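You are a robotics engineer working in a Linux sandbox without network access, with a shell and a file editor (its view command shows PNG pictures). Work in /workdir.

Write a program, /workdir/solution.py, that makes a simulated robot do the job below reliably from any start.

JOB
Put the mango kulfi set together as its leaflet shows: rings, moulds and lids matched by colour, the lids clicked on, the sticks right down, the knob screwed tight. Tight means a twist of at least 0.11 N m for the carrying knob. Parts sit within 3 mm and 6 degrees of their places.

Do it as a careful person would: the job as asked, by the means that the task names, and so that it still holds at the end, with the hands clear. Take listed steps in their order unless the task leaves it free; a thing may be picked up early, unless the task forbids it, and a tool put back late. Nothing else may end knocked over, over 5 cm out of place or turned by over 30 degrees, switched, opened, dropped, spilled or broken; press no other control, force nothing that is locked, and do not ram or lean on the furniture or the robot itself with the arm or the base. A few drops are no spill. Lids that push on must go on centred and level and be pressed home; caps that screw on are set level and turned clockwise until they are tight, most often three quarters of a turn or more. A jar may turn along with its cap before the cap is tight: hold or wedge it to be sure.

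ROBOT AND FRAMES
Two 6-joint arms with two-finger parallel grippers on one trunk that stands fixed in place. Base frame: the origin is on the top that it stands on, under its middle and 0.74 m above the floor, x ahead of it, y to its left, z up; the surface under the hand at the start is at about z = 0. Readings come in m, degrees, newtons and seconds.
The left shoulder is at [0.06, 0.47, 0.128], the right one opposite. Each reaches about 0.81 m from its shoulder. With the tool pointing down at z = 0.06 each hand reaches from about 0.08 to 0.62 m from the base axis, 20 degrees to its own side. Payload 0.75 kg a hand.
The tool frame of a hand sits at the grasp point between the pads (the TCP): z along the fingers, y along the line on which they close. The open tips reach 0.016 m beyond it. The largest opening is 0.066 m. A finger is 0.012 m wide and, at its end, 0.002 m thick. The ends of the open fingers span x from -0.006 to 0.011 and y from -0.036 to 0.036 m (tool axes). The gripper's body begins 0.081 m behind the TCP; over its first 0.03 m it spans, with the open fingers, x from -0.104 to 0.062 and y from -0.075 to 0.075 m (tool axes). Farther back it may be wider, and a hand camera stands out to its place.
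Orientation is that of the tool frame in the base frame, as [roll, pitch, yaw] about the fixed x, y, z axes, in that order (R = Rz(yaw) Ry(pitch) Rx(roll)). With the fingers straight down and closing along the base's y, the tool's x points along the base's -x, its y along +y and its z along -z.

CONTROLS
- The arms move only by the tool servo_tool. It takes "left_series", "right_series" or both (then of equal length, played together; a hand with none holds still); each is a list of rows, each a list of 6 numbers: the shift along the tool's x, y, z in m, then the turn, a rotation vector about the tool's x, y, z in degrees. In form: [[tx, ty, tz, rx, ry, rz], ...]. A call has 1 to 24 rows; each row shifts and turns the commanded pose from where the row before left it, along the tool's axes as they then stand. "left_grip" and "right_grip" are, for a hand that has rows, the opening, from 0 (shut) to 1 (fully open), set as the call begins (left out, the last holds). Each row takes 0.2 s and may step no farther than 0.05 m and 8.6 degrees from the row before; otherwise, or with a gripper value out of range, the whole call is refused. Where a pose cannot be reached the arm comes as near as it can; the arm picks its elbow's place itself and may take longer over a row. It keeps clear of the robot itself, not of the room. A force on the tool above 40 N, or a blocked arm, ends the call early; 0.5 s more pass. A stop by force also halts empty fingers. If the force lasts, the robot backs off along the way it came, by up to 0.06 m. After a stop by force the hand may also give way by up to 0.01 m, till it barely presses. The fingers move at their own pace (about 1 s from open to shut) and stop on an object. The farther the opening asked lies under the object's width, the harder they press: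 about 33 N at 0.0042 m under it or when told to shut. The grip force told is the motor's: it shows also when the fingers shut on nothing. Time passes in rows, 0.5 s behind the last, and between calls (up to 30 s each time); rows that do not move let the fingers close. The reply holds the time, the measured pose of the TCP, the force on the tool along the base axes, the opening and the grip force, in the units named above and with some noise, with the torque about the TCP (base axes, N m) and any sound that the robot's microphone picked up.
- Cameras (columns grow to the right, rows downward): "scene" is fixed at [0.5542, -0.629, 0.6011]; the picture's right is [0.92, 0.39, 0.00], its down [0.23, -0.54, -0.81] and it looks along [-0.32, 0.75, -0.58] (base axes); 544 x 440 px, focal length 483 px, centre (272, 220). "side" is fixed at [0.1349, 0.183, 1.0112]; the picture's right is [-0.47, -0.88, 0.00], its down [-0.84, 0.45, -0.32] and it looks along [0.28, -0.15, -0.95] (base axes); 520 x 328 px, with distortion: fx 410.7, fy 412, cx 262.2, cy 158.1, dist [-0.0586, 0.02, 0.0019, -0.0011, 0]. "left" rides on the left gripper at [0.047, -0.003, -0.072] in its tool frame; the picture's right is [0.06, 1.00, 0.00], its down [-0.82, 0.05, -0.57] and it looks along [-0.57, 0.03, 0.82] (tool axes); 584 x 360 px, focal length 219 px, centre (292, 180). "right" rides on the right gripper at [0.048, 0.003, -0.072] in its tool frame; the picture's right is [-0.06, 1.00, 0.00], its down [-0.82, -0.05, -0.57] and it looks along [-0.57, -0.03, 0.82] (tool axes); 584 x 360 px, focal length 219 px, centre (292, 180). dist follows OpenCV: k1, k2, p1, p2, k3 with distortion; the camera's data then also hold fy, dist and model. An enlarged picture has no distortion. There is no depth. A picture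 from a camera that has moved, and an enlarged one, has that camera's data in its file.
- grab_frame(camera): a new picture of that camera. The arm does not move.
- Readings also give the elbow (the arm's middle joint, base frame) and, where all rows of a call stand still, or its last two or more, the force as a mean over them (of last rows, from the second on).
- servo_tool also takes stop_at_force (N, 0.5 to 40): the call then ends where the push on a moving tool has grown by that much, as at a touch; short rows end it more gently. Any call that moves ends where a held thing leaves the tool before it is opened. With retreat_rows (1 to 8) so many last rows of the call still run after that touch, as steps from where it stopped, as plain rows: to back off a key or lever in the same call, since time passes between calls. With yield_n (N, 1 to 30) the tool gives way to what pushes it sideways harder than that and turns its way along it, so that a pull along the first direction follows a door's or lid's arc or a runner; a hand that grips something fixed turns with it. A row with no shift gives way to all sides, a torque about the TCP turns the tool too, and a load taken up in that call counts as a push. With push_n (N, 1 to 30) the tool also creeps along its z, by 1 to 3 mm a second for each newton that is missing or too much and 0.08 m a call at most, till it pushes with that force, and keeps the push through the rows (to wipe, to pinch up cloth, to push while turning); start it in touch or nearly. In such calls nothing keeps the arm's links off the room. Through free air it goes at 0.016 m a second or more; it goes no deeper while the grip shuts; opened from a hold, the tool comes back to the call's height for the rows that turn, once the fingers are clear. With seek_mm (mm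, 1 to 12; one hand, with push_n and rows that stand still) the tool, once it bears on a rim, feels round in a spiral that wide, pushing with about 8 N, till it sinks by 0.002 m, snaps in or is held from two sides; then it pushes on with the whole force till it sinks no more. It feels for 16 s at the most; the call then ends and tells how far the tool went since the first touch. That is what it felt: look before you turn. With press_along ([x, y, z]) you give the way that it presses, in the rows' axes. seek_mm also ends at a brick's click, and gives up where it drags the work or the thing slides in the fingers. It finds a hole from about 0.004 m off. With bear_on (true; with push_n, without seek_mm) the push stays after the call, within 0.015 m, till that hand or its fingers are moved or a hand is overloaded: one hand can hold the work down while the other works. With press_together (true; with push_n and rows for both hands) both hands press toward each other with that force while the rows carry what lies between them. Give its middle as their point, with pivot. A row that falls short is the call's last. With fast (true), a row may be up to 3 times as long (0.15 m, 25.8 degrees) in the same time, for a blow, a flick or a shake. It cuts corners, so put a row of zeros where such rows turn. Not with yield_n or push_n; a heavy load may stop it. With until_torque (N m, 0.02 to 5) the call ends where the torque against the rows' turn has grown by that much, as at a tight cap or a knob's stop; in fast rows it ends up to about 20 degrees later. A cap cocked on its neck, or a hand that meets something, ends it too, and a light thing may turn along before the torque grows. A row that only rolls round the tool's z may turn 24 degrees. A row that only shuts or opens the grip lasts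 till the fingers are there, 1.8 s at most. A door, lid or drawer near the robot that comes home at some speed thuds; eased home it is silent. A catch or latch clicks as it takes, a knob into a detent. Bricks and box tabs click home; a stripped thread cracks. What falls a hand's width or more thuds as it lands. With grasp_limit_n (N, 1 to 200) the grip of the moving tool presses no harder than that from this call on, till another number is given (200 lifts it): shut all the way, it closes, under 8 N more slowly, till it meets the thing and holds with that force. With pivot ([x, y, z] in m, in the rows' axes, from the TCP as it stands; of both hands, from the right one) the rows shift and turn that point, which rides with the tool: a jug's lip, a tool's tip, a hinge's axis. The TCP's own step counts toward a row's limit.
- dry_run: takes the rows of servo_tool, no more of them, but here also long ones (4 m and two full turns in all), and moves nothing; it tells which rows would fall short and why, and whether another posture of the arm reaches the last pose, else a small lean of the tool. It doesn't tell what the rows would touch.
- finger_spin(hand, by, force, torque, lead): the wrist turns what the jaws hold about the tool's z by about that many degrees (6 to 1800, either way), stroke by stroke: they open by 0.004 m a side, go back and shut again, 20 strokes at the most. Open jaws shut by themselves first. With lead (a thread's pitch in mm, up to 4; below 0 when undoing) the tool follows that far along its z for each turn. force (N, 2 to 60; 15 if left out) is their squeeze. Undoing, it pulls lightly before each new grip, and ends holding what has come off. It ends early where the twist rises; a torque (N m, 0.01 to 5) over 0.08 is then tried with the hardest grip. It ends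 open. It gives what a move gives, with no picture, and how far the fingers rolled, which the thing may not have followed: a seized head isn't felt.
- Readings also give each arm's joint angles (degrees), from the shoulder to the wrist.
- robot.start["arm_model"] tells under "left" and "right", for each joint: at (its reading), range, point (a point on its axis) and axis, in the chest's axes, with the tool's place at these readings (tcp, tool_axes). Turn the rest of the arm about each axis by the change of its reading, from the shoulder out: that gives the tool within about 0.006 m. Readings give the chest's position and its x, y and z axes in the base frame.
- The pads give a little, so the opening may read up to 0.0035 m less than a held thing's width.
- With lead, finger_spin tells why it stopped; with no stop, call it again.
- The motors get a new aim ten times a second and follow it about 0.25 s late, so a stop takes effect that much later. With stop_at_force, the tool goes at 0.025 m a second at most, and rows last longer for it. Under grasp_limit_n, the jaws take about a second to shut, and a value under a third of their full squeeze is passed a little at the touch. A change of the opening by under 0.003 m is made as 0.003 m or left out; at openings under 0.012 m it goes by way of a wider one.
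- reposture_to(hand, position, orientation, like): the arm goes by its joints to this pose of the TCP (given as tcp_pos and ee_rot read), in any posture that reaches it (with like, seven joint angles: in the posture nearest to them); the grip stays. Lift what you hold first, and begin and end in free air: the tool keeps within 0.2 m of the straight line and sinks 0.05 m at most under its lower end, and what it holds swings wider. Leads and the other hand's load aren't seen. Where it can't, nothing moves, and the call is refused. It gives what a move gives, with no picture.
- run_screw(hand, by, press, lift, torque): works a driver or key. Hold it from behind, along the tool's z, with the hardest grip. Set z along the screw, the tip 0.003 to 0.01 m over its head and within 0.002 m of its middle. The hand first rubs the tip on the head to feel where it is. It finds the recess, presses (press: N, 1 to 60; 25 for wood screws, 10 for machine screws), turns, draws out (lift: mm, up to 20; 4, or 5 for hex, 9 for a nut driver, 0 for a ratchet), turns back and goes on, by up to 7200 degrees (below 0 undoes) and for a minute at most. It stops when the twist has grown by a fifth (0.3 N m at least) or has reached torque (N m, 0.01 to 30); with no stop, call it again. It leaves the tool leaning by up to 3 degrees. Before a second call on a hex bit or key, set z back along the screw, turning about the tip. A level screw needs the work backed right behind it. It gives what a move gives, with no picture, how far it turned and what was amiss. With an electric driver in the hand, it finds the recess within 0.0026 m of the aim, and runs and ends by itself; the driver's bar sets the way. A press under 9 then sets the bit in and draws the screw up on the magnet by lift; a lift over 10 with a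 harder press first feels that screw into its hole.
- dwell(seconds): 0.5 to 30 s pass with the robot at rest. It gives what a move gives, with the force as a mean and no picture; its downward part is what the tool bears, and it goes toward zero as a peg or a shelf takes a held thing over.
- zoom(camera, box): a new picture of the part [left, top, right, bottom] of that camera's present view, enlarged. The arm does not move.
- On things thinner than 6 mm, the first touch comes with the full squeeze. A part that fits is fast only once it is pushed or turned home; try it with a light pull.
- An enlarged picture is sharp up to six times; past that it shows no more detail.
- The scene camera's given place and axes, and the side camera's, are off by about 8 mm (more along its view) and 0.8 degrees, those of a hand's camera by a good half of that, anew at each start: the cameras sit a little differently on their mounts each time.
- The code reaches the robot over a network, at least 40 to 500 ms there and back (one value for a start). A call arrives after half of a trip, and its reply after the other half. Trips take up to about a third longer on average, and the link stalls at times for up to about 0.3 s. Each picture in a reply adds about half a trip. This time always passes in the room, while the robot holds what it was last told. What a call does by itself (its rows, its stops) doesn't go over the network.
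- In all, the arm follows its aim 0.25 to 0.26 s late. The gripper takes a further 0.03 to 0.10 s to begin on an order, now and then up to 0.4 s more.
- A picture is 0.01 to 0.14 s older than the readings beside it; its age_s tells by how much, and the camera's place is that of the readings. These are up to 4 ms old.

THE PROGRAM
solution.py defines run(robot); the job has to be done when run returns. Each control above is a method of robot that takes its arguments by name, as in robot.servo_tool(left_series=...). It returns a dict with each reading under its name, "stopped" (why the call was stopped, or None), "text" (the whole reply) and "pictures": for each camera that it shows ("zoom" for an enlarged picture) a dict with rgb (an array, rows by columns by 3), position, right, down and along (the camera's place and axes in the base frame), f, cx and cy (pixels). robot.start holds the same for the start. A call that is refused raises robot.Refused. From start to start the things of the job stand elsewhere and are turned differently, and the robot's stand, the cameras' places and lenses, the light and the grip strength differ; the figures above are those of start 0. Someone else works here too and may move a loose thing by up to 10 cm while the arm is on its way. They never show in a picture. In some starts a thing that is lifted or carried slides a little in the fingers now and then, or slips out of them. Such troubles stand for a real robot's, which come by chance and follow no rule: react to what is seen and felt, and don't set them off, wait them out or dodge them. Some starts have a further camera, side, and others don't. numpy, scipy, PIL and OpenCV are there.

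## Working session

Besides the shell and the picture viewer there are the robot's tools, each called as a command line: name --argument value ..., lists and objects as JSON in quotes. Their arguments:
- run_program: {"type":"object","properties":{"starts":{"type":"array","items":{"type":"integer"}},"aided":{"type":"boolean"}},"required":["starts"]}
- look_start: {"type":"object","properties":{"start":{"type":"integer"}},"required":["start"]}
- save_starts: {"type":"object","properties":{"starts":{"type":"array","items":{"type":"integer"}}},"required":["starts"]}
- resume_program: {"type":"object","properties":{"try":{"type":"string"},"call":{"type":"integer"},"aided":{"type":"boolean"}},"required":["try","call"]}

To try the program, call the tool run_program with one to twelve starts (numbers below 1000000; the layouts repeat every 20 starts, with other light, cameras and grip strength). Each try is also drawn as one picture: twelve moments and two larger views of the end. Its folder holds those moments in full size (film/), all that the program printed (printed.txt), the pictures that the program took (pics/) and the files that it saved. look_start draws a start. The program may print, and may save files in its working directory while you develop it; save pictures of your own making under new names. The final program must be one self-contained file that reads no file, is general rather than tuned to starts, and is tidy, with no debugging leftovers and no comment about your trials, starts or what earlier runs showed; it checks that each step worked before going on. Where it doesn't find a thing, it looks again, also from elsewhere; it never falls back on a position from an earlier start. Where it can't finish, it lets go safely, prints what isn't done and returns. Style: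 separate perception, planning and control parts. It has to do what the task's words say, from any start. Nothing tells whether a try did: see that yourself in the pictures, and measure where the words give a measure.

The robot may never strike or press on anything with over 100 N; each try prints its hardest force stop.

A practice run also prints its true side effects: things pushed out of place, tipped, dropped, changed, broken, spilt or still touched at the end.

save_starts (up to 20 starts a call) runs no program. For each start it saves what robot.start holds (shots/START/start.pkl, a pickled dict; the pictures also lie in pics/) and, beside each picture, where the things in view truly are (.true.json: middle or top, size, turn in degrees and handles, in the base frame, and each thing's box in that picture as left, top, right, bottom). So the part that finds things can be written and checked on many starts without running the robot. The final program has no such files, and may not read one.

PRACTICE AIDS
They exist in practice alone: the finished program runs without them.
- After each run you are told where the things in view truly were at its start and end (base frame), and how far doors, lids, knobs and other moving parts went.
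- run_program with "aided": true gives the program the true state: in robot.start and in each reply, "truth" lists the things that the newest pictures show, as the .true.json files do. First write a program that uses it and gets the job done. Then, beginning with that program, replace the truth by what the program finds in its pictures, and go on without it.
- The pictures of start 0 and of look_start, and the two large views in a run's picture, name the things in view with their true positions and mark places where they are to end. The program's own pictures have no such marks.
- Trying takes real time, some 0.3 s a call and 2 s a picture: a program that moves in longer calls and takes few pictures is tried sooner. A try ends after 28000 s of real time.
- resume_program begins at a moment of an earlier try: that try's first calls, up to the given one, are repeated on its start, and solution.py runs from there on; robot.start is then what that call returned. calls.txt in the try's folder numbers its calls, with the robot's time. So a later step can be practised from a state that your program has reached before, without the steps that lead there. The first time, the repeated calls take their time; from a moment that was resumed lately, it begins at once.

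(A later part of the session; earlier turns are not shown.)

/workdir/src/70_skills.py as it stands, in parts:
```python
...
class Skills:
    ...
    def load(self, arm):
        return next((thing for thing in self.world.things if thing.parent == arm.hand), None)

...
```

run_program --starts '[21,22,23,24]'

```text
start 21: the program ran to its end; ended at 196 s after 103 calls; force stops 0; side effects: kf mould green is still touched; picture: runs/017_start21/film.png
truly, at the start (base frame, m): kulfi stand middle [0.404, 0.071, 0.047], turned 165.0 degrees; red kulfi mould middle [0.453, 0.324, 0.045], turned -91.0 degrees; yellow kulfi mould middle [0.363, 0.365, 0.045], turned -91.0 degrees; green kulfi mould middle [0.454, 0.404, 0.045], turned -91.0 degrees; blue kulfi mould middle [0.452, 0.244, 0.045], turned -91.0 degrees; white kulfi mould middle [0.362, 0.285, 0.045], turned -91.0 degrees; bamboo stick middle [0.405, -0.111, 0.069], turned -80.0 degrees; bamboo stick middle [0.413, -0.156, 0.069], turned -80.0 degrees; bamboo stick middle [0.421, -0.2, 0.069], turned -80.0 degrees; bamboo stick middle [0.429, -0.244, 0.069], turned -80.0 degrees; bamboo stick middle [0.437, -0.288, 0.069], turned -80.0 degrees; red mould lid middle [0.342, -0.295, 0.015], turned -80.0 degrees; yellow mould lid middle [0.313, -0.138, 0.015], turned -80.0 degrees; green mould lid middle [0.237, -0.193, 0.015], turned -80.0 degrees; blue mould lid middle [0.327, -0.217, 0.015], turned -80.0 degrees; white mould lid middle [0.251, -0.271, 0.015], turned -80.0 degrees
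truly, at the end (base frame, m): kulfi stand middle [0.184, -0.004, 0.047], turned 176.0 degrees; red kulfi mould middle [0.453, 0.324, 0.045], turned -91.0 degrees; yellow kulfi mould middle [0.363, 0.365, 0.045], turned -91.0 degrees; green kulfi mould middle [0.156, -0.04, 0.26], turned -156.0 degrees; blue kulfi mould middle [0.214, -0.053, 0.055], turned -134.0 degrees; white kulfi mould middle [0.362, 0.285, 0.045], turned -91.0 degrees; bamboo stick middle [0.405, -0.111, 0.069], turned -80.0 degrees; bamboo stick middle [0.413, -0.156, 0.069], turned -80.0 degrees; bamboo stick middle [0.421, -0.2, 0.069], turned -80.0 degrees; bamboo stick middle [0.429, -0.244, 0.069], turned -80.0 degrees; bamboo stick middle [0.437, -0.288, 0.069], turned -80.0 degrees; red mould lid middle [0.342, -0.295, 0.015], turned -80.0 degrees; yellow mould lid middle [0.313, -0.138, 0.015], turned -80.0 degrees; green mould lid middle [0.237, -0.193, 0.015], turned -80.0 degrees; blue mould lid middle [0.327, -0.217, 0.015], turned -80.0 degrees; white mould lid middle [0.251, -0.271, 0.015], turned -80.0 degrees

start 22: the program ran to its end; ended at 563 s after 319 calls; force stops 0; side effects: kf stick1 is still touched; picture: runs/017_start22/film.png
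truly, at the start (base frame, m): kulfi stand middle [0.398, 0.06, 0.047], turned 72.0 degrees; red kulfi mould middle [0.426, 0.311, 0.045], turned -92.0 degrees; yellow kulfi mould middle [0.337, 0.354, 0.045], turned -92.0 degrees; green kulfi mould middle [0.429, 0.391, 0.045], turned -92.0 degrees; blue kulfi mould middle [0.423, 0.231, 0.045], turned -92.0 degrees; white kulfi mould middle [0.335, 0.274, 0.045], turned -92.0 degrees; bamboo stick middle [0.444, -0.101, 0.069], turned -89.0 degrees; bamboo stick middle [0.445, -0.146, 0.069], turned -89.0 degrees; bamboo stick middle [0.446, -0.191, 0.069], turned -89.0 degrees; bamboo stick middle [0.447, -0.236, 0.069], turned -89.0 degrees; bamboo stick middle [0.448, -0.281, 0.069], turned -89.0 degrees; red mould lid middle [0.353, -0.273, 0.015], turned -89.0 degrees; yellow mould lid middle [0.349, -0.113, 0.015], turned -89.0 degrees; green mould lid middle [0.265, -0.155, 0.015], turned -89.0 degrees; blue mould lid middle [0.351, -0.193, 0.015], turned -89.0 degrees; white mould lid middle [0.267, -0.235, 0.015], turned -89.0 degrees
truly, at the end (base frame, m): kulfi stand middle [0.18, 0.013, 0.047], turned 87.0 degrees; red kulfi mould middle [0.236, 0.011, 0.055], turned -132.0 degrees; yellow kulfi mould middle [0.201, 0.067, 0.055], turned -138.0 degrees; green kulfi mould middle [0.137, 0.049, 0.055], turned -156.0 degrees; blue kulfi mould middle [0.133, -0.017, 0.055], turned -140.0 degrees; white kulfi mould middle [0.195, -0.04, 0.055], turned -130.0 degrees; bamboo stick middle [0.193, 0.04, 0.258], turned -37.0 degrees; bamboo stick middle [0.444, -0.147, 0.069], turned -89.0 degrees; bamboo stick middle [0.445, -0.192, 0.069], turned -89.0 degrees; bamboo stick middle [0.447, -0.237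, 0.069], turned -89.0 degrees; bamboo stick middle [0.448, -0.281, 0.069], turned -89.0 degrees; red mould lid middle [0.236, 0.011, 0.095], turned -23.0 degrees; yellow mould lid middle [0.201, 0.067, 0.095], turned -94.0 degrees; green mould lid middle [0.137, 0.049, 0.095], turned -78.0 degrees; blue mould lid middle [0.133, -0.017, 0.095], turned 24.0 degrees; white mould lid middle [0.195, -0.04, 0.095], turned -65.0 degrees

start 23: the program ran to its end; ended at 1206 s after 553 calls; force stops 0; side effects: none; picture: runs/017_start23/film.png
truly, at the start (base frame, m): kulfi stand middle [0.389, 0.072, 0.047], turned 125.0 degrees; red kulfi mould middle [0.45, 0.33, 0.045], turned -90.0 degrees; yellow kulfi mould middle [0.36, 0.37, 0.045], turned -90.0 degrees; green kulfi mould middle [0.45, 0.41, 0.045], turned -90.0 degrees; blue kulfi mould middle [0.45, 0.25, 0.045], turned -90.0 degrees; white kulfi mould middle [0.36, 0.29, 0.045], turned -90.0 degrees; bamboo stick middle [0.457, -0.108, 0.069], turned -89.0 degrees; bamboo stick middle [0.457, -0.153, 0.069], turned -89.0 degrees; bamboo stick middle [0.458, -0.198, 0.069], turned -89.0 degrees; bamboo stick middle [0.459, -0.243, 0.069], turned -89.0 degrees; bamboo stick middle [0.459, -0.288, 0.069], turned -89.0 degrees; red mould lid middle [0.364, -0.28, 0.015], turned -89.0 degrees; yellow mould lid middle [0.362, -0.12, 0.015], turned -89.0 degrees; green mould lid middle [0.277, -0.161, 0.015], turned -89.0 degrees; blue mould lid middle [0.363, -0.2, 0.015], turned -89.0 degrees; white mould lid middle [0.279, -0.241, 0.015], turned -89.0 degrees
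truly, at the end (base frame, m): kulfi stand middle [0.225, -0.002, 0.047], turned 41.0 degrees; red kulfi mould middle [0.262, -0.043, 0.055], turned 139.0 degrees; yellow kulfi mould middle [0.276, 0.019, 0.055], turned 140.0 degrees; green kulfi mould middle [0.22, 0.053, 0.055], turned 122.0 degrees; blue kulfi mould middle [0.17, 0.011, 0.055], turned 144.0 degrees; white kulfi mould middle [0.195, -0.049, 0.055], turned 154.0 degrees; bamboo stick middle [0.275, 0.018, 0.083], turned -113.0 degrees; bamboo stick middle [0.262, -0.044, 0.083], turned -118.0 degrees; bamboo stick middle [0.219, 0.053, 0.083], turned -93.0 degrees; bamboo stick middle [0.195, -0.049, 0.083], turned -123.0 degrees; bamboo stick middle [0.17, 0.011, 0.083], turned -116.0 degrees; red mould lid middle [0.262, -0.043, 0.095], turned -114.0 degrees; yellow mould lid middle [0.276, 0.019, 0.095], turned -166.0 degrees; green mould lid middle [0.22, 0.053, 0.095], turned -139.0 degrees; blue mould lid middle [0.17, 0.011, 0.095], turned -87.0 degrees; white mould lid middle [0.195, -0.049, 0.095], turned -157.0 degrees

start 24: the program ran to its end; ended at 1120 s after 669 calls; force stops 0; side effects: kf stick1 is still touched; picture: runs/017_start24/film.png
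truly, at the start (base frame, m): kulfi stand middle [0.381, 0.048, 0.047], turned -87.0 degrees; red kulfi mould middle [0.422, 0.347, 0.045], turned -78.0 degrees; yellow kulfi mould middle [0.326, 0.368, 0.045], turned -78.0 degrees; green kulfi mould middle [0.406, 0.425, 0.045], turned -78.0 degrees; blue kulfi mould middle [0.438, 0.268, 0.045], turned -78.0 degrees; white kulfi mould middle [0.342, 0.289, 0.045], turned -78.0 degrees; bamboo stick middle [0.424, -0.097, 0.069], turned -91.0 degrees; bamboo stick middle [0.423, -0.142, 0.069], turned -91.0 degrees; bamboo stick middle [0.423, -0.187, 0.069], turned -91.0 degrees; bamboo stick middle [0.422, -0.232, 0.069], turned -91.0 degrees; bamboo stick middle [0.421, -0.277, 0.069], turned -91.0 degrees; red mould lid middle [0.326, -0.265, 0.015], turned -91.0 degrees; yellow mould lid middle [0.329, -0.105, 0.015], turned -91.0 degrees; green mould lid middle [0.243, -0.144, 0.015], turned -91.0 degrees; blue mould lid middle [0.328, -0.185, 0.015], turned -91.0 degrees; white mould lid middle [0.242, -0.224, 0.015], turned -91.0 degrees
truly, at the end (base frame, m): kulfi stand middle [0.213, 0.042, 0.047], turned -89.0 degrees; red kulfi mould middle [0.157, 0.041, 0.055], turned -140.0 degrees; yellow kulfi mould middle [0.198, -0.012, 0.055], turned -130.0 degrees; green kulfi mould middle [0.26, 0.01, 0.055], turned -134.0 degrees; blue kulfi mould middle [0.259, 0.076, 0.055], turned -114.0 degrees; white kulfi mould middle [0.196, 0.095, 0.055], turned -115.0 degrees; bamboo stick middle [0.251, -0.369, 0.23], turned -91.0 degrees; bamboo stick middle [0.423, -0.142, 0.069], turned -91.0 degrees; bamboo stick middle [0.423, -0.187, 0.069], turned -91.0 degrees; bamboo stick middle [0.422, -0.232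, 0.069], turned -91.0 degrees; bamboo stick middle [0.421, -0.277, 0.069], turned -91.0 degrees; red mould lid middle [0.157, 0.041, 0.095], turned -18.0 degrees; yellow mould lid middle [0.198, -0.012, 0.095], turned -101.0 degrees; green mould lid middle [0.26, 0.01, 0.095], turned -84.0 degrees; blue mould lid middle [0.259, 0.076, 0.095], turned -113.0 degrees; white mould lid middle [0.196, 0.095, 0.095], turned -112.0 degrees
```

```bash
cd /workdir; for s in 21 22 23 24; do echo "#### $s"; grep -v "settle\|press \| follow \| search " runs/017_start$s/out.txt | cut -c1-170 | head -90; done
```

```text
#### 21
== step 0 done at call 11, 32s
== step 1 done at call 22, 27s
   [30] grip steel stand at [409.4 70.7 -0.0] open 7.2 head -49 tilt 20 clear 67 
   [44] slide_stand [188.9 -3.9 -0.0] stretch 0.491 
   [50] grip blue mould at [457.1 243.2 4.0] open 34.6 head -30 tilt 12 clear 15 
   [58] lower blue mould off 0.8 z 2.2 tilt 0.0 F[0.4 -0.7 1.5] 
   [63] inspect blue mould off 0.6 z -0.0 tilt 0.1 
== step 2 done at call 63, 56s
   [71] !! grip: the green mould is not held as it should be
   [71] !! pick_up: the green mould is not held as it should be
green mould: the green mould is not held as it should be
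   [81] !! grip: the green mould is not held as it should be
   [81] !! pick_up: the green mould is not held as it should be
green mould: the green mould is not held as it should be
   [91] grip green mould at [459.8 403.0 4.0] open 34.6 head -10 tilt 12 clear 19 
   [95] !! aim: the left hand has no way to reach [ 0.15 -0.05  0.1 ]
   [95] !! put_in: the left hand has no way to reach [ 0.15 -0.05  0.1 ]
green mould: the left hand has no way to reach [ 0.15 -0.05  0.1 ]
   [97] !! aim: the left hand has no way to reach [ 0.15 -0.05  0.1 ]
   [97] !! put_in: the left hand has no way to reach [ 0.15 -0.05  0.1 ]
green mould: the left hand has no way to reach [ 0.15 -0.05  0.1 ]
   [99] !! aim: the left hand has no way to reach [ 0.15 -0.05  0.1 ]
   [99] !! put_in: the left hand has no way to reach [ 0.15 -0.05  0.1 ]
green mould: the left hand has no way to reach [ 0.15 -0.05  0.1 ]
   [101] !! aim: the left hand has no way to reach [ 0.15 -0.05  0.1 ]
   [101] !! put_in: the left hand has no way to reach [ 0.15 -0.05  0.1 ]
green mould: the left hand has no way to reach [ 0.15 -0.05  0.1 ]
Traceback (most recent call last):
  File "/workdir/dev/harness.py", line 65, in run
    t=time.time(); step(); print(f'== step {k} done at call {spy.n}, {time.time()-t:.0f}s'); save(job,spy,k+1)
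                   ~~~~^^
  File "/workdir/src/80_job.py", line 60, in fit_next
    self.fit(self.farthest([thing for thing in things if thing not in self.done]))
    ~~~~~~~~^^^^^^^^^^^^^^^^^^^^^^^^^^^^^^^^^^^^^^^^^^^^^^^^^^^^^^^^^^^^^^^^^^^^^^
  File "/workdir/src/80_job.py", line 52, in fit
    raise Trouble(f"the {thing.name} could not be put in its place")
lib.Trouble: the green mould could not be put in its place
#### 22
== step 0 done at call 11, 34s
== step 1 done at call 22, 28s
   [30] grip steel stand at [401.4 58.5 -0.0] open 7.3 head -50 tilt 20 clear 67 
   [44] slide_stand [183.3 11.7 -0.0] stretch 0.497 
   [51] !! grip: the red mould is not held as it should be
   [51] !! pick_up: the red mould is not held as it should be
red mould: the red mould is not held as it should be
   [61] !! grip: the red mould is not held as it should be
   [61] !! pick_up: the red mould is not held as it should be
red mould: the red mould is not held as it should be
   [71] !! grip: the red mould is not held as it should be
   [71] !! pick_up: the red mould is not held as it should be
red mould: the red mould is not held as it should be
   [82] grip red mould at [428.4 307.5 4.0] open 34.2 head -24 tilt 12 clear 16 
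   [90] lower red mould off 1.0 z 1.9 tilt 0.2 F[-0.5 -1.5 2.5] 
   [95] inspect red mould off 0.5 z -0.2 tilt 0.4 
== step 2 done at call 95, 84s
   [101] grip white mould at [337.7 272.1 4.0] open 34.7 head -35 tilt 12 clear 17 
   [109] lower white mould off 1.6 z 1.5 tilt 0.2 F[-0.5 -0.7 2.2] 
   [114] inspect white mould off 0.9 z 0.2 tilt 0.4 
== step 3 done at call 114, 25s
   [120] grip blue mould at [426.6 229.1 4.0] open 34.7 head -33 tilt 12 clear 72 
   [130] lower blue mould off 0.7 z -0.9 tilt 0.1 F[-0.6 2.0 5.7] 
   [135] inspect blue mould off 0.5 z -0.3 tilt 0.3 
== step 4 done at call 135, 31s
   [142] grip yellow mould at [340.2 351.8 4.0] open 34.2 head -23 tilt 12 clear 30 
   [147] lower yellow mould off 1.8 z 0.2 tilt 0.6 F[0.0 0.1 0.8] 
   [152] inspect yellow mould off 1.0 z -0.1 tilt 0.4 
== step 5 done at call 152, 27s
   [158] !! grip: the green mould is not held as it should be
   [158] !! pick_up: the green mould is not held as it should be
green mould: the green mould is not held as it should be
   [168] !! grip: the green mould is not held as it should be
   [168] !! pick_up: the green mould is not held as it should be
green mould: the green mould is not held as it should be
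   [178] grip green mould at [431.7 387.3 4.0] open 34.2 head -13 tilt 12 clear 77 
   [185] lower green mould off 1.3 z 0.5 tilt 0.6 F[-1.0 -0.3 2.2] 
   [190] inspect green mould off 0.9 z -0.2 tilt 0.6 
== step 6 done at call 190, 49s
   [200] grip yellow lid at [351.8 -114.7 4.0] open 43.7 head 80 tilt 18 clear 12 
   [205] lower yellow lid off 0.3 z 2.1 tilt 0.1 F[-0.7 1.0 3.5] 
   [208] >> heard: snap
   [213] inspect yellow lid off 0.6 z 0.3 tilt 0.0 
== step 7 done at call 213, 45s
   [220] grip green lid at [267.8 -157.0 4.0] open 43.7 head 56 tilt 18 clear 16 
   [228] lower green lid off 0.4 z 2.5 tilt 0.4 F[-0.3 0.4 2.8] 
   [231] >> heard: snap
   [236] inspect green lid off 0.1 z 0.1 tilt 0.9 
== step 8 done at call 236, 40s
   [243] grip red lid at [355.6 -274.8 4.0] open 43.7 head 19 tilt 18 clear 12 
   [251] lower red lid off 0.6 z 1.9 tilt 0.2 F[0.1 0.9 2.8] 
   [253] >> heard: snap
   [258] inspect red lid off 0.5 z 0.7 tilt 1.0 
== step 9 done at call 258, 35s
   [265] grip blue lid at [353.5 -194.8 4.0] open 44.0 head -2 tilt 18 clear 17 
   [271] lower blue lid off 0.4 z 1.6 tilt 0.3 F[-0.3 -0.4 5.8] 
   [273] >> heard: snap
   [278] inspect blue lid off 0.2 z 0.0 tilt 0.3 
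== step 10 done at call 278, 39s
   [284] grip white lid at [269.2 -237.2 4.0] open 43.7 head 48 tilt 18 clear 72 
   [289] lower white lid off 0.5 z 1.8 tilt 0.2 F[0.2 -0.3 5.5] 
   [292] >> heard: snap
   [297] inspect white lid off 1.1 z 0.5 tilt 0.2 
== step 11 done at call 297, 39s
   [303] grip bamboo stick at [445.6 -102.8 4.0] open 4.5 head 14 tilt 22 clear 17 
   [307] !! aim: the right hand has no way to reach [0.21 0.07 0.14]
   [307] !! put_in: the right hand has no way to reach [0.21 0.07 0.14]
bamboo stick: the right hand has no way to reach [0.21 0.07 0.14]
   [309] !! aim: the right hand has no way to reach [0.21 0.07 0.14]
   [309] !! put_in: the right hand has no way to reach [0.21 0.07 0.14]
bamboo stick: the right hand has no way to reach [0.21 0.07 0.14]
   [311] !! aim: the right hand has no way to reach [0.21 0.07 0.14]
   [311] !! put_in: the right hand has no way to reach [0.21 0.07 0.14]
bamboo stick: the right hand has no way to reach [0.21 0.07 0.14]
   [313] >> right hand out of reach, approached as far as the arm can: row 4 (row 4: the arm is stretched; short by 0.019 m and 1.0 degrees)
   [313] !! aim: the right hand has no way to reach [0.21 0.07 0.14]
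   [313] !! put_in: the right hand has no way to reach [0.21 0.07 0.14]
bamboo stick: the right hand has no way to reach [0.21 0.07 0.14]
   [315] !! aim: the right hand has no way to reach [0.21 0.07 0.14]
   [315] !! put_in: the right hand has no way to reach [0.21 0.07 0.14]
bamboo stick: the right hand has no way to reach [0.21 0.07 0.14]
   [317] !! aim: the right hand has no way to reach [0.21 0.07 0.14]
   [317] !! put_in: the right hand has no way to reach [0.21 0.07 0.14]
bamboo stick: the right hand has no way to reach [0.21 0.07 0.14]
Traceback (most recent call last):
  File "/workdir/dev/harness.py", line 65, in run
    t=time.time(); step(); print(f'== step {k} done at call {spy.n}, {time.time()-t:.0f}s'); save(job,spy,k+1)
                   ~~~~^^
  File "/workdir/src/80_job.py", line 66, in fit_next_stick
    self.fit(stick)
#### 23
== step 0 done at call 11, 36s
== step 1 done at call 22, 30s
   [30] grip steel stand at [390.3 73.1 -0.0] open 7.2 head -50 tilt 20 clear 67 
   [44] slide_stand [191.0 1.9 -0.0] stretch 0.490 
   [50] grip white mould at [360.8 290.7 4.0] open 34.8 head -31 tilt 12 clear 15 
   [56] lower white mould off 0.3 z 2.2 tilt 0.2 F[0.8 0.4 1.7] 
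   [61] inspect white mould off 0.2 z 0.1 tilt 0.6 
== step 2 done at call 61, 60s
   [67] grip blue mould at [450.8 251.1 4.0] open 34.6 head -29 tilt 12 clear 15 
   [75] lower blue mould off 2.2 z 0.9 tilt 0.7 F[0.8 -4.3 3.2] 
   [80] inspect blue mould off 0.3 z -0.6 tilt 0.6 
== step 3 done at call 80, 34s
   [88] grip red mould at [450.5 331.1 4.0] open 34.4 head -19 tilt 12 clear 15 
   [95] lower red mould off 1.9 z 1.9 tilt 0.4 F[0.2 -1.8 1.4] 
   [100] inspect red mould off 0.7 z -0.3 tilt 0.3 
== step 4 done at call 100, 31s
   [107] grip green mould at [450.5 411.5 4.0] open 34.4 head -9 tilt 12 clear 34 
   [114] lower green mould off 1.5 z 1.8 tilt 0.5 F[0.0 -2.0 1.9] 
   [119] inspect green mould off 0.7 z -0.2 tilt 0.0 
== step 5 done at call 119, 33s
   [126] grip yellow mould at [360.1 371.0 4.0] open 34.4 head -18 tilt 12 clear 32 
   [133] lower yellow mould off 1.0 z -0.8 tilt 0.5 F[0.3 0.9 5.2] 
   [138] inspect yellow mould off 0.8 z -0.2 tilt 0.3 
== step 6 done at call 138, 33s
   [146] grip yellow lid at [363.3 -119.1 4.0] open 43.6 head 79 tilt 18 clear 13 
   [151] lower yellow lid off 0.2 z 1.7 tilt 0.3 F[-0.8 -1.1 5.1] 
   [154] >> heard: snap
   [159] inspect yellow lid off 0.2 z 0.4 tilt 0.4 
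== step 7 done at call 159, 54s
   [166] grip red lid at [366.1 -279.4 4.0] open 43.6 head 17 tilt 18 clear 13 
   [176] lower red lid off 0.6 z 3.4 tilt 0.2 F[-0.2 1.7 2.4] 
   [179] >> heard: snap
   [184] inspect red lid off 0.7 z 0.9 tilt 1.2 
== step 8 done at call 184, 47s
   [190] grip green lid at [278.6 -161.2 4.0] open 43.6 head 55 tilt 18 clear 17 
   [195] lower green lid off 0.2 z 1.9 tilt 0.4 F[0.1 0.2 5.5] 
   [196] >> heard: snap
   [201] inspect green lid off 0.3 z 0.3 tilt 0.9 
== step 9 done at call 201, 32s
   [208] grip white lid at [280.1 -241.1 4.0] open 43.8 head 46 tilt 18 clear 58 
   [215] lower white lid off 0.6 z 1.5 tilt 0.1 F[0.6 0.7 2.4] 
   [218] >> heard: snap
   [223] inspect white lid off 1.1 z 0.1 tilt 0.2 
== step 10 done at call 223, 48s
   [229] grip blue lid at [364.2 -199.6 4.0] open 43.8 head -4 tilt 18 clear 15 
   [237] lower blue lid off 0.5 z 1.4 tilt 0.2 F[-0.2 -2.0 6.6] 
   [239] >> heard: snap
   [244] inspect blue lid off 0.4 z 0.4 tilt 0.5 
== step 11 done at call 244, 46s
   [251] grip bamboo stick at [457.4 -108.0 4.0] open 4.4 head 13 tilt 22 clear 18 
   [259] lower bamboo stick off 1.1 z -0.7 tilt 0.3 F[-0.4 0.7 6.5] 
   [265] inspect bamboo stick off 0.7 z -1.0 tilt 0.9 
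== step 12 done at call 265, 40s
   [272] grip bamboo stick at [457.4 -153.1 4.0] open 4.4 head 9 tilt 22 clear 18 
   [278] lower bamboo stick off 0.7 z 2.1 tilt 0.3 F[0.9 1.0 2.4] 
   [284] inspect bamboo stick off 0.2 z -0.8 tilt 0.4 
== step 13 done at call 284, 36s
   [290] grip bamboo stick at [458.4 -198.1 4.0] open 4.4 head 4 tilt 22 clear 16 
   [298] lower bamboo stick off 0.8 z 1.3 tilt 0.1 F[0.1 1.5 2.2] 
   [304] inspect bamboo stick off 0.9 z -0.7 tilt 0.4 
== step 14 done at call 304, 37s
   [310] grip bamboo stick at [459.9 -242.9 4.0] open 4.4 head 14 tilt 22 clear 16 
   [317] lower bamboo stick off 1.3 z 1.3 tilt 0.2 F[0.0 0.0 2.9] 
   [323] inspect bamboo stick off 0.7 z -0.5 tilt 0.9 
== step 15 done at call 323, 37s
   [330] grip bamboo stick at [459.9 -288.3 4.0] open 4.4 head 24 tilt 22 clear 217 
   [337] lower bamboo stick off 1.5 z 1.9 tilt 0.3 F[-0.3 0.2 2.0] 
   [343] inspect bamboo stick off 0.3 z 0.4 tilt 0.4 
== step 16 done at call 343, 36s
   [350] grip black knob at [270.2 330.1 4.0] open 30.4 head -34 tilt 0 clear 159 
   [357] lower black knob off 0.5 z 6.9 tilt 0.2 F[2.1 -7.7 4.3] 
   [362] stroke black knob off 1.0 z 6.8 tilt 1.4 resisted False yaw -116.7 
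   [369] stroke black knob off 3.4 z 6.4 tilt 1.2 resisted False yaw -116.9 
   [377] stroke black knob off 1.1 z 5.0 tilt 1.0 resisted False yaw -117.6 
   [384] stroke black knob off 3.1 z 3.7 tilt 0.6 resisted False yaw -118.3 
   [392] stroke black knob off 5.6 z 3.0 tilt 0.5 resisted False yaw -122.9 
   [400] stroke black knob off 1.6 z 2.9 tilt 0.6 resisted False yaw -122.7 
   [408] !! stroke: the knob is not on the stud
   [408] !! screw_on: the knob is not on the stud
black knob: the knob is not on the stud
   [419] grip black knob at [202.9 4.6 81.6] open 30.4 head -73 tilt 0 clear 22 
   [432] lower black knob off 0.7 z 1.7 tilt 0.6 F[5.8 -20.6 -13.4] 
   [438] stroke black knob off 6.7 z -0.6 tilt 0.5 resisted False yaw -134.7 
   [448] >> stopped in row 17 (left hand): the torque grew by the amount asked; the commanded pose is now the measured one
   [451] !! stroke: the knob is not on the stud
   [451] !! screw_on: the knob is not on the stud
black knob: the knob is not on the stud
   [461] grip black knob at [208.9 -5.8 83.3] open 30.4 head -72 tilt 0 clear 26 
   [468] lower black knob off 0.3 z 5.6 tilt 0.2 F[1.9 -6.8 -11.0] 
   [470] >> stopped in row 4 (left hand): the torque grew by the amount asked; the commanded pose is now the measured one
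#### 24
== step 0 done at call 11, 35s
== step 1 done at call 22, 31s
   [33] grip steel stand at [381.8 50.2 0.0] open 7.1 head -52 tilt 20 clear 76 
   [47] slide_stand [214.0 40.6 0.0] stretch 0.533 
   [55] !! grip: the green mould is not held as it should be
   [55] !! pick_up: the green mould is not held as it should be
green mould: the green mould is not held as it should be
   [66] grip steel stand at [214.6 40.4 0.0] open 7.1 head -70 tilt 20 clear 145 
   [80] slide_stand [214.0 43.3 0.0] stretch 0.536 
   [88] grip green mould at [405.9 427.1 4.0] open 34.5 head -7 tilt 12 clear 20 
   [97] lower green mould off 1.1 z -0.8 tilt 0.2 F[0.1 0.6 5.4] 
   [102] inspect green mould off 0.8 z -0.2 tilt 0.5 
== step 2 done at call 102, 95s
   [108] grip steel stand at [214.5 43.4 0.0] open 7.1 head -70 tilt 20 clear 18 
   [122] slide_stand [213.8 43.6 0.0] stretch 0.536 
   [128] grip yellow mould at [326.2 369.6 4.0] open 34.8 head -21 tilt 12 clear 20 
   [135] lower yellow mould off 1.6 z 0.6 tilt 0.3 F[-0.1 -0.3 0.8] 
   [140] inspect yellow mould off 1.2 z 0.3 tilt 0.2 
== step 3 done at call 140, 56s
   [146] grip steel stand at [214.2 43.6 0.0] open 7.1 head -70 tilt 20 clear 17 
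   [160] slide_stand [214.0 43.5 0.0] stretch 0.536 
   [166] grip blue mould at [438.8 270.2 4.0] open 35.0 head -28 tilt 12 clear 19 
   [173] lower blue mould off 1.1 z 0.4 tilt 0.3 F[-0.4 0.2 1.4] 
   [178] inspect blue mould off 0.4 z 0.1 tilt 0.9 
== step 4 done at call 178, 68s
   [184] grip steel stand at [214.6 43.7 0.0] open 7.1 head -40 tilt 20 clear 15 
   [198] slide_stand [214.1 44.1 0.0] stretch 0.537 
   [204] !! grip: the red mould is not held as it should be
   [204] !! pick_up: the red mould is not held as it should be
red mould: the red mould is not held as it should be
   [214] grip steel stand at [214.7 43.9 0.0] open 7.1 head -40 tilt 20 clear 15 
   [228] slide_stand [214.3 44.1 0.0] stretch 0.537 
   [234] grip red mould at [423.6 348.4 4.0] open 34.7 head -18 tilt 12 clear 30 
   [240] lower red mould off 1.7 z 0.2 tilt 0.8 F[0.2 -0.3 2.3] 
   [245] inspect red mould off 0.8 z -0.1 tilt 0.3 
== step 5 done at call 245, 146s
   [251] grip steel stand at [214.5 43.9 0.0] open 7.1 head -70 tilt 20 clear 8 
   [265] slide_stand [214.3 43.9 0.0] stretch 0.537 
   [271] grip white mould at [342.1 291.3 4.0] open 34.7 head -33 tilt 12 clear 38 
   [277] lower white mould off 1.4 z 1.1 tilt 0.2 F[0.6 0.0 1.9] 
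   [282] inspect white mould off 0.8 z 0.1 tilt 0.4 
== step 6 done at call 282, 89s
   [288] grip steel stand at [214.5 43.8 0.0] open 7.1 head -70 tilt 20 clear 9 
   [302] slide_stand [214.5 43.7 0.0] stretch 0.537 
   [310] grip blue lid at [328.9 -183.7 4.0] open 43.9 head -268 tilt 18 clear 15 
   [318] lower blue lid off 0.6 z 1.8 tilt 0.4 F[0.6 1.5 7.8] 
   [321] >> heard: snap
   [326] inspect blue lid off 0.6 z 0.3 tilt 0.6 
== step 7 done at call 326, 118s
   [336] grip steel stand at [214.7 43.9 0.0] open 7.1 head -55 tilt 20 clear 8 
   [350] slide_stand [214.5 44.0 0.0] stretch 0.537 
   [357] grip white lid at [243.2 -222.5 4.0] open 43.5 head 53 tilt 18 clear 27 
   [366] lower white lid off 0.5 z 1.6 tilt 0.3 F[0.4 5.3 7.3] 
   [368] >> heard: snap
   [373] inspect white lid off 0.3 z 0.5 tilt 0.6 
== step 8 done at call 373, 128s
   [382] grip steel stand at [214.4 43.7 0.0] open 7.1 head -55 tilt 20 clear 8 
   [396] slide_stand [214.0 43.6 0.0] stretch 0.536 
   [403] grip red lid at [327.6 -263.9 4.0] open 43.5 head 7 tilt 18 clear 17 
   [413] lower red lid off 0.4 z 3.4 tilt 0.3 F[0.3 1.7 2.1] 
   [416] >> heard: snap
   [421] inspect red lid off 0.5 z 0.2 tilt 0.8 
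== step 9 done at call 421, 140s
   [430] grip steel stand at [214.3 43.5 0.0] open 7.1 head -100 tilt 20 clear 5 
   [444] slide_stand [213.6 43.2 0.0] stretch 0.536 
   [452] grip green lid at [244.2 -142.8 4.0] open 43.5 head 61 tilt 18 clear 31 
   [457] lower green lid off 0.9 z 1.6 tilt 0.2 F[0.6 -1.3 10.0] 
   [460] >> heard: snap
   [465] inspect green lid off 0.4 z 0.1 tilt 1.4 
== step 10 done at call 465, 121s
   [474] grip steel stand at [214.1 43.4 0.0] open 7.1 head -70 tilt 20 clear 3 
   [488] slide_stand [213.9 43.3 0.0] stretch 0.536 
   [496] grip yellow lid at [329.9 -103.7 4.0] open 43.7 head 83 tilt 18 clear 17 
   [501] lower yellow lid off 0.5 z 1.6 tilt 0.1 F[-0.2 0.4 5.4] 
   [502] >> heard: snap
   [507] inspect yellow lid off 1.0 z 0.5 tilt 0.7 
== step 11 done at call 507, 107s
   [516] grip steel stand at [214.3 43.6 0.0] open 7.1 head -70 tilt 20 clear 4 
   [530] slide_stand [214.0 43.6 0.0] stretch 0.536 
   [537] grip bamboo stick at [424.4 -95.4 4.0] open 4.4 head 16 tilt 22 clear 16 
   [538] !! aim: the right hand has no way to reach [0.19 0.1  0.14]
   [538] !! put_in: the right hand has no way to reach [0.19 0.1  0.14]
bamboo stick: the right hand has no way to reach [0.19 0.1  0.14]
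   [548] grip steel stand at [214.2 43.6 0.0] open 7.1 head -70 tilt 20 clear 4 
   [562] slide_stand [213.9 43.5 0.0] stretch 0.536 
   [566] !! aim: the right hand has no way to reach [0.2  0.1  0.14]
   [566] !! put_in: the right hand has no way to reach [0.2  0.1  0.14]
bamboo stick: the right hand has no way to reach [0.2  0.1  0.14]
   [577] grip steel stand at [214.2 43.6 0.0] open 7.1 head -70 tilt 20 clear 3 
   [591] slide_stand [213.7 43.8 0.0] stretch 0.536 
```

```bash
cd /workdir && sed -n '/step 16 done/,$p' runs/017_start23/out.txt | cut -c1-150 | head -60; python3 - <<'E'
import pickle,numpy as np
L=pickle.load(open('runs/017_start23/log.pkl','rb'))
for n,name,k,r in L[355:408]:
    if name=='servo_tool': print(n,len(k['left_series']),k.get('left_grip',''),np.round(np.sum(k['left_series'],0)*[1e3,1e3,1e3,1,1,1],1),r['left_tcp_pos'],r['left_ee_rot'],r['left_contact_force'],r['left_opening'])
for s in (21,22,24):
  L=pickle.load(open(f'runs/017_start{s}/log.pkl','rb'))
  for i,(n,name,k,r) in enumerate(L):
    if k.get('grasp_limit_n')==18: print(s,n,r['left_opening'],r['left_grasp_force'],round(r['clock']-L[i-1][3]['clock'],2),'next',L[i+1][3]['left_opening'])
E
```

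```text
== step 16 done at call 343, 36s
   [346] follow l blkno,ststa 
   [350] grip black knob at [270.2 330.1 4.0] open 30.4 head -34 tilt 0 clear 159 
   [354] follow l basti,basti,basti,blkno,bllid,grlid,grmou,relid,remou,ststa,yelid held [0.1 -0.2 0.2 0.8 0.3 -0.0] 
   [356] settle 1x [-1.5 -0.7 3.2]->[0.1 -0.4 1.8] 
   [357] lower black knob off 0.5 z 6.9 tilt 0.2 F[2.1 -7.7 4.3] 
   [358] press 7 F[0.2 -1.3 5.5] z178.0 
   [362] follow l basti,basti,basti,basti,basti,blkno,bllid,grlid,grmou,relid,remou,ststa,yelid,yemou 
   [362] stroke black knob off 1.0 z 6.8 tilt 1.4 resisted False yaw -116.7 
   [365] press 7 F[1.0 -3.8 5.1] z178.4 
   [369] follow l basti,basti,blkno,grlid,grmou,ststa,whlid 
   [369] stroke black knob off 3.4 z 6.4 tilt 1.2 resisted False yaw -116.9 
   [371] settle 1x [-1.9 2.1 0.1]->[0.4 1.1 -0.8] 
   [373] press 7 F[-0.5 1.5 5.9] z178.5 
   [377] follow l basti,basti,basti,basti,blkno,bllid,grlid,grmou,relid,remou,ststa,yelid,yemou 
   [377] stroke black knob off 1.1 z 5.0 tilt 1.0 resisted False yaw -117.6 
   [380] press 7 F[-2.1 5.1 -0.1] z178.1 
   [384] follow l basti,basti,blkno,bllid,grmou,ststa,whlid 
   [384] stroke black knob off 3.1 z 3.7 tilt 0.6 resisted False yaw -118.3 
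   [386] settle 1x [-0.9 0.8 -3.9]->[-0.7 0.1 0.9] 
   [388] press 7 F[0.7 -2.5 4.8] z173.2 
   [392] search l ststa (6s)
   [392] follow l basti,basti,blkno,bllid,grmou,ststa (6s)
   [392] stroke black knob off 5.6 z 3.0 tilt 0.5 resisted False yaw -122.9 
   [394] settle 1x [4.3 -2.2 0.4]->[0.4 0.9 -0.8] 
   [396] press 7 F[0.9 -6.4 9.7] z175.1 
   [400] follow l basti,basti,basti,basti,basti,blkno,bllid,grlid,grmou,relid,remou,ststa,yelid,yemou 
   [400] stroke black knob off 1.6 z 2.9 tilt 0.6 resisted False yaw -122.7 
   [402] settle 1x [-1.7 1.4 0.7]->[-1.3 0.2 2.0] 
   [404] press 7 F[0.3 -2.1 2.5] z172.3 
   [408] search l ststa (5s)
   [408] follow l basti,ststa,whlid (6s)
   [408] !! stroke: the knob is not on the stud
   [408] !! screw_on: the knob is not on the stud
black knob: the knob is not on the stud
   [415] follow l basti,basti,basti,blkno,bllid,grlid,grmou,relid,remou,ststa,whlid 
   [419] grip black knob at [202.9 4.6 81.6] open 30.4 head -73 tilt 0 clear 22 
   [422] follow l basti,basti,basti,basti,blkno,grlid,grmou,relid,ststa,yelid held [-1.2 0.4 0.2 -0.0 -0.6 -0.0] 
   [431] settle 8x [-0.2 -1.2 8.6]->[-0.0 0.9 4.2] 
   [432] lower black knob off 0.7 z 1.7 tilt 0.6 F[5.8 -20.6 -13.4] 
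   [433] press 7 F[4.2 -13.8 -11.4] z171.8 
   [438] search l ststa (5s)
   [438] follow l basti,blkno,bllid,ststa,yemou (5s)
   [438] stroke black knob off 6.7 z -0.6 tilt 0.5 resisted False yaw -134.7 
   [445] settle 6x [4.7 -7.1 -33.5]->[-0.2 -1.6 -2.7] 
   [447] press 7 F[-1.6 3.3 2.9] z173.5 
   [448] >> stopped in row 17 (left hand): the torque grew by the amount asked; the commanded pose is now the measured one
   [451] follow l basti,basti,basti,bllid,grlid,ststa,whlid,whmou,yelid,yemou 
   [451] !! stroke: the knob is not on the stud
   [451] !! screw_on: the knob is not on the stud
black knob: the knob is not on the stud
   [457] follow l basti,basti,basti,basti,blkno,bllid,grlid,relid,ststa,whlid,yelid 
   [461] grip black knob at [208.9 -5.8 83.3] open 30.4 head -72 tilt 0 clear 26 
   [464] search l ststa held [-0.0 0.0 0.0 -0.0 -0.0 -0.0] (6s)
   [464] follow l basti,basti,blkno,grmou,ststa,whlid,yelid,yemou held [-2.5 0.1 2.0 -1.0 -4.6 -0.0] (7s)
   [466] search l  held [-0.0 -0.0 -0.0 -0.0 -0.0 0.0] (5s)
   [466] follow l basti,basti,blkno,grmou,remou held [-0.0 -0.1 -0.1 -0.0 -0.1 -0.0] (5s)
   [468] lower black knob off 0.3 z 5.6 tilt 0.2 F[1.9 -6.8 -11.0] 
   [469] press 7 F[-0.8 4.5 -6.4] z176.6 
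   [470] >> stopped in row 4 (left hand): the torque grew by the amount asked; the commanded pose is now the measured one
356 2  [ 0.3  0.8 -1.6  0.3 -0.3 -0.2] [0.1888, 0.0019, 0.183] [178.4, -0.3, 105.5] [1.6, -9.0, 2.1] 0.0304
357 4  [ 0.  -0.1  9.6  0.  -0.1  0. ] [0.1889, 0.0024, 0.1765] [178.5, 0.0, 105.5] [2.1, -7.7, 4.3] 0.0304
358 7  [-3.2 -0.1  1.3  0.  -0.7  0. ] [0.189, 0.0022, 0.1765] [178.5, 0.3, 105.5] [0.7, -1.4, 5.5] 0.0302
359 9  [  0.    0.    0.    0.    0.  150.1] [0.1896, 0.0006, 0.1763] [-179.3, -1.3, -44.0] [0.0, 1.9, -2.3] 0.0302
360 3  [-0.6  0.2  0.5 -0.  -0.2 -0.6] [0.1897, 0.0007, 0.1762] [-179.3, -1.3, -44.0] [1.6, -2.8, 2.7] 0.0302
361 1 1.0 [0. 0. 0. 0. 0. 0.] [0.1902, 0.0008, 0.1759] [-179.3, -1.3, -43.9] [-0.6, 0.5, -0.3] 0.066
363 15  [   0.     0.     0.     0.     0.  -299.4] [0.1899, 0.0004, 0.1763] [-178.5, -0.1, -104.7] [-0.7, 2.9, -1.8] 0.066
364 1 0.0 [0. 0. 0. 0. 0. 0.] [0.1892, 0.0003, 0.1767] [-178.6, -0.2, -104.8] [0.2, -0.5, 0.3] 0.0304
365 7  [-0.9  0.9  6.  -0.5 -0.8  0. ] [0.1891, 0.0004, 0.1767] [-178.5, -0.3, -104.9] [1.8, -3.1, 3.6] 0.0304
366 15  [  0.   0.   0.   0.   0. 300.] [0.1942, 0.0009, 0.1754] [-179.3, -1.5, -44.1] [0.9, 3.7, 0.3] 0.0304
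367 3  [ 4.3 -3.1 -5.  -0.4  1.  -0.5] [0.1943, 0.0008, 0.1754] [-179.3, -1.4, -44.3] [-2.0, 4.0, 0.5] 0.0304
368 1 1.0 [0. 0. 0. 0. 0. 0.] [0.194, 0.0006, 0.1754] [-179.4, -1.4, -44.3] [-1.0, 1.4, -0.8] 0.066
370 15  [   0.    0.    0.    0.    0. -300.] [0.1949, 0.0, 0.1754] [-178.2, -0.2, -104.2] [-0.9, 2.0, -1.3] 0.066
371 2  [ 0.1 -0.   3.2 -1.5 -1.1  0. ] [0.1927, 0.0009, 0.1763] [-179.3, 0.5, -104.3] [-2.0, 6.7, -1.8] 0.066
372 1 0.0 [0. 0. 0. 0. 0. 0.] [0.1927, 0.0007, 0.1764] [-179.5, 0.4, -104.3] [-1.2, 2.7, 1.2] 0.0304
373 7  [-1.6  1.8  6.  -0.7 -1.   0.1] [0.1928, 0.0007, 0.1764] [-179.5, 0.5, -104.3] [-1.0, 1.8, 5.2] 0.0304
374 15  [  0.    0.    0.    0.    0.  299.6] [0.1941, 0.0012, 0.175] [-179.1, 0.2, -43.8] [0.8, -3.1, 5.6] 0.0304
375 3  [ 1.7 -0.1 -8.7 -0.6  1.1 -0. ] [0.1941, 0.0012, 0.1751] [-179.1, 0.2, -43.8] [0.3, -4.2, 1.7] 0.0304
376 1 1.0 [0. 0. 0. 0. 0. 0.] [0.1941, 0.0012, 0.1752] [-179.1, 0.2, -43.9] [0.3, 0.6, -0.5] 0.0656
378 15  [   0.    0.    0.    0.    0. -300.] [0.1942, 0.0011, 0.1767] [-179.6, 0.8, -104.1] [0.8, -3.0, 0.1] 0.0656
379 1 0.0 [0. 0. 0. 0. 0. 0.] [0.1925, 0.0001, 0.1765] [-179.7, 0.7, -104.0] [0.7, -2.7, 2.2] 0.0304
380 7  [ 0.4 -0.2  3.6 -0.1 -0.2  0. ] [0.1925, 0.0002, 0.1765] [-179.7, 0.5, -104.0] [-1.6, 5.4, -1.0] 0.0304
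381 15  [  0.   0.   0.   0.   0. 300.] [0.1978, 0.0011, 0.1753] [-179.2, -0.1, -43.0] [1.3, -3.8, 6.4] 0.0304
382 3  [ 2.3 -2.8 -3.9 -0.2  0.5 -0.8] [0.1978, 0.0011, 0.1753] [-179.3, -0.1, -43.2] [0.5, -0.5, -0.5] 0.0304
383 1 1.0 [0. 0. 0. 0. 0. 0.] [0.1978, 0.0011, 0.1754] [-179.3, -0.1, -43.2] [-0.5, -0.4, -0.3] 0.066
385 15  [   0.     0.     0.     0.     0.  -299.6] [0.1974, 0.0012, 0.1772] [-179.7, 0.6, -103.7] [-1.5, 3.4, -2.0] 0.066
386 2  [-1.5  2.9 -1.4  0.   0.4  0.4] [0.1973, 0.0019, 0.1724] [-179.8, 0.7, -103.7] [2.4, -8.6, 2.4] 0.066
387 1 0.0 [0. 0. 0. 0. 0. 0.] [0.1965, 0.0019, 0.1715] [-179.8, 0.8, -103.7] [2.5, -6.8, 0.0] 0.0304
388 7  [ 2.2 -2.   3.9  0.2  0.2 -0.1] [0.1965, 0.0018, 0.1715] [-179.7, 0.7, -103.7] [-0.3, -3.7, 3.1] 0.0304
389 15  [  0.    0.    0.    0.    0.  299.7] [0.1998, 0.0021, 0.1705] [-179.5, -0.1, -42.9] [1.2, -2.7, -0.8] 0.0304
390 3  [ 0.9 -3.   2.   0.1 -0.5 -0.6] [0.1999, 0.0022, 0.1705] [-179.6, -0.1, -43.0] [-0.3, -1.2, 0.4] 0.0304
391 1 1.0 [0. 0. 0. 0. 0. 0.] [0.1999, 0.0022, 0.1706] [-179.6, -0.1, -43.0] [-0.3, -0.3, 0.0] 0.066
393 15  [   0.     0.     0.     0.     0.  -299.8] [0.1997, 0.0024, 0.1721] [-179.7, 0.3, -103.4] [-0.9, 3.2, -1.3] 0.066
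394 2  [ 1.8 -5.8  1.4 -0.2 -0.5  0.3] [0.2035, -0.0007, 0.1733] [-179.6, 0.4, -103.4] [-2.1, 7.5, -2.1] 0.066
395 1 0.0 [0. 0. 0. 0. 0. 0.] [0.1988, -0.0017, 0.1733] [-180.0, 0.6, -104.0] [-3.9, 6.5, 1.0] 0.0302
396 7  [-2.7  5.   7.8 -1.2 -1.6  0.3] [0.1988, -0.0016, 0.1733] [-180.0, 0.6, -104.0] [0.8, -7.1, 9.3] 0.0302
397 15  [  0.    0.    0.    0.    0.  299.3] [0.2024, 0.0002, 0.1714] [-179.3, 0.5, -42.5] [-0.5, 0.5, 3.6] 0.0302
398 3  [ 2.7  0.5 -9.9 -0.9  1.6 -0.3] [0.2024, 0.0001, 0.1714] [-179.3, 0.5, -42.7] [-0.2, -0.4, -2.1] 0.0302
399 1 1.0 [0. 0. 0. 0. 0. 0.] [0.2024, -0.0001, 0.1716] [-179.3, 0.5, -42.7] [-0.4, 3.5, -2.6] 0.066
401 15  [   0.     0.     0.     0.     0.  -299.7] [0.2026, -0.0001, 0.1719] [180.0, 0.8, -103.3] [0.6, -3.4, 0.5] 0.066
402 2  [-1.7  3.1 -4.5  0.5  0.5  0.6] [0.2022, 0.0011, 0.1706] [180.0, 0.8, -103.2] [2.4, -8.0, 1.8] 0.066
403 1 0.0 [0. 0. 0. 0. 0. 0.] [0.1993, 0.0005, 0.1708] [179.9, 0.7, -103.5] [1.7, -8.3, -0.1] 0.0304
404 7  [ 3.  -0.8  4.1  0.1  0.3  0.1] [0.1993, 0.0005, 0.1707] [180.0, 0.4, -103.6] [0.1, -0.8, 2.1] 0.0304
405 15  [  0.    0.    0.    0.    0.  299.7] [0.2058, 0.0026, 0.1701] [-179.2, 0.0, -41.8] [1.7, 1.5, 0.7] 0.0304
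406 3  [ 1.8 -6.2  1.2  0.5 -0.4 -1.3] [0.206, 0.0028, 0.17] [-179.3, 0.0, -42.0] [-0.1, 2.5, 0.7] 0.0304
407 1 1.0 [0. 0. 0. 0. 0. 0.] [0.2067, 0.0034, 0.1701] [-179.0, 0.0, -42.0] [-0.7, 1.6, -1.0] 0.066
21 50 0.0346 16.0 1.3 next 0.0346
21 71 0.0426 16.1 1.2 next 0.0426
21 81 0.0384 15.5 1.4 next 0.0384
21 91 0.0346 16.2 1.5 next 0.0346
22 51 0.0423 15.6 1.4 next 0.0423
22 61 0.0384 16.4 1.4 next 0.0384
22 71 0.0423 15.3 1.3 next 0.0423
22 82 0.0342 16.1 1.4 next 0.0342
22 101 0.0347 15.2 1.6 next 0.0347
22 120 0.0347 15.6 1.6 next 0.0347
22 142 0.0342 16.1 1.6 next 0.0342
22 158 0.0423 15.8 1.4 next 0.0423
22 168 0.0384 14.9 1.2 next 0.0381
22 178 0.0342 15.9 1.8 next 0.0342
24 55 0.0427 16.0 1.2 next 0.0427
24 88 0.0345 16.4 1.6 next 0.0345
24 128 0.0348 16.1 1.6 next 0.0348
24 166 0.035 15.0 1.4 next 0.0348
24 204 0.0427 16.2 1.2 next 0.0427
24 234 0.0347 15.7 1.6 next 0.0347
24 271 0.0347 15.7 1.6 next 0.0347
```

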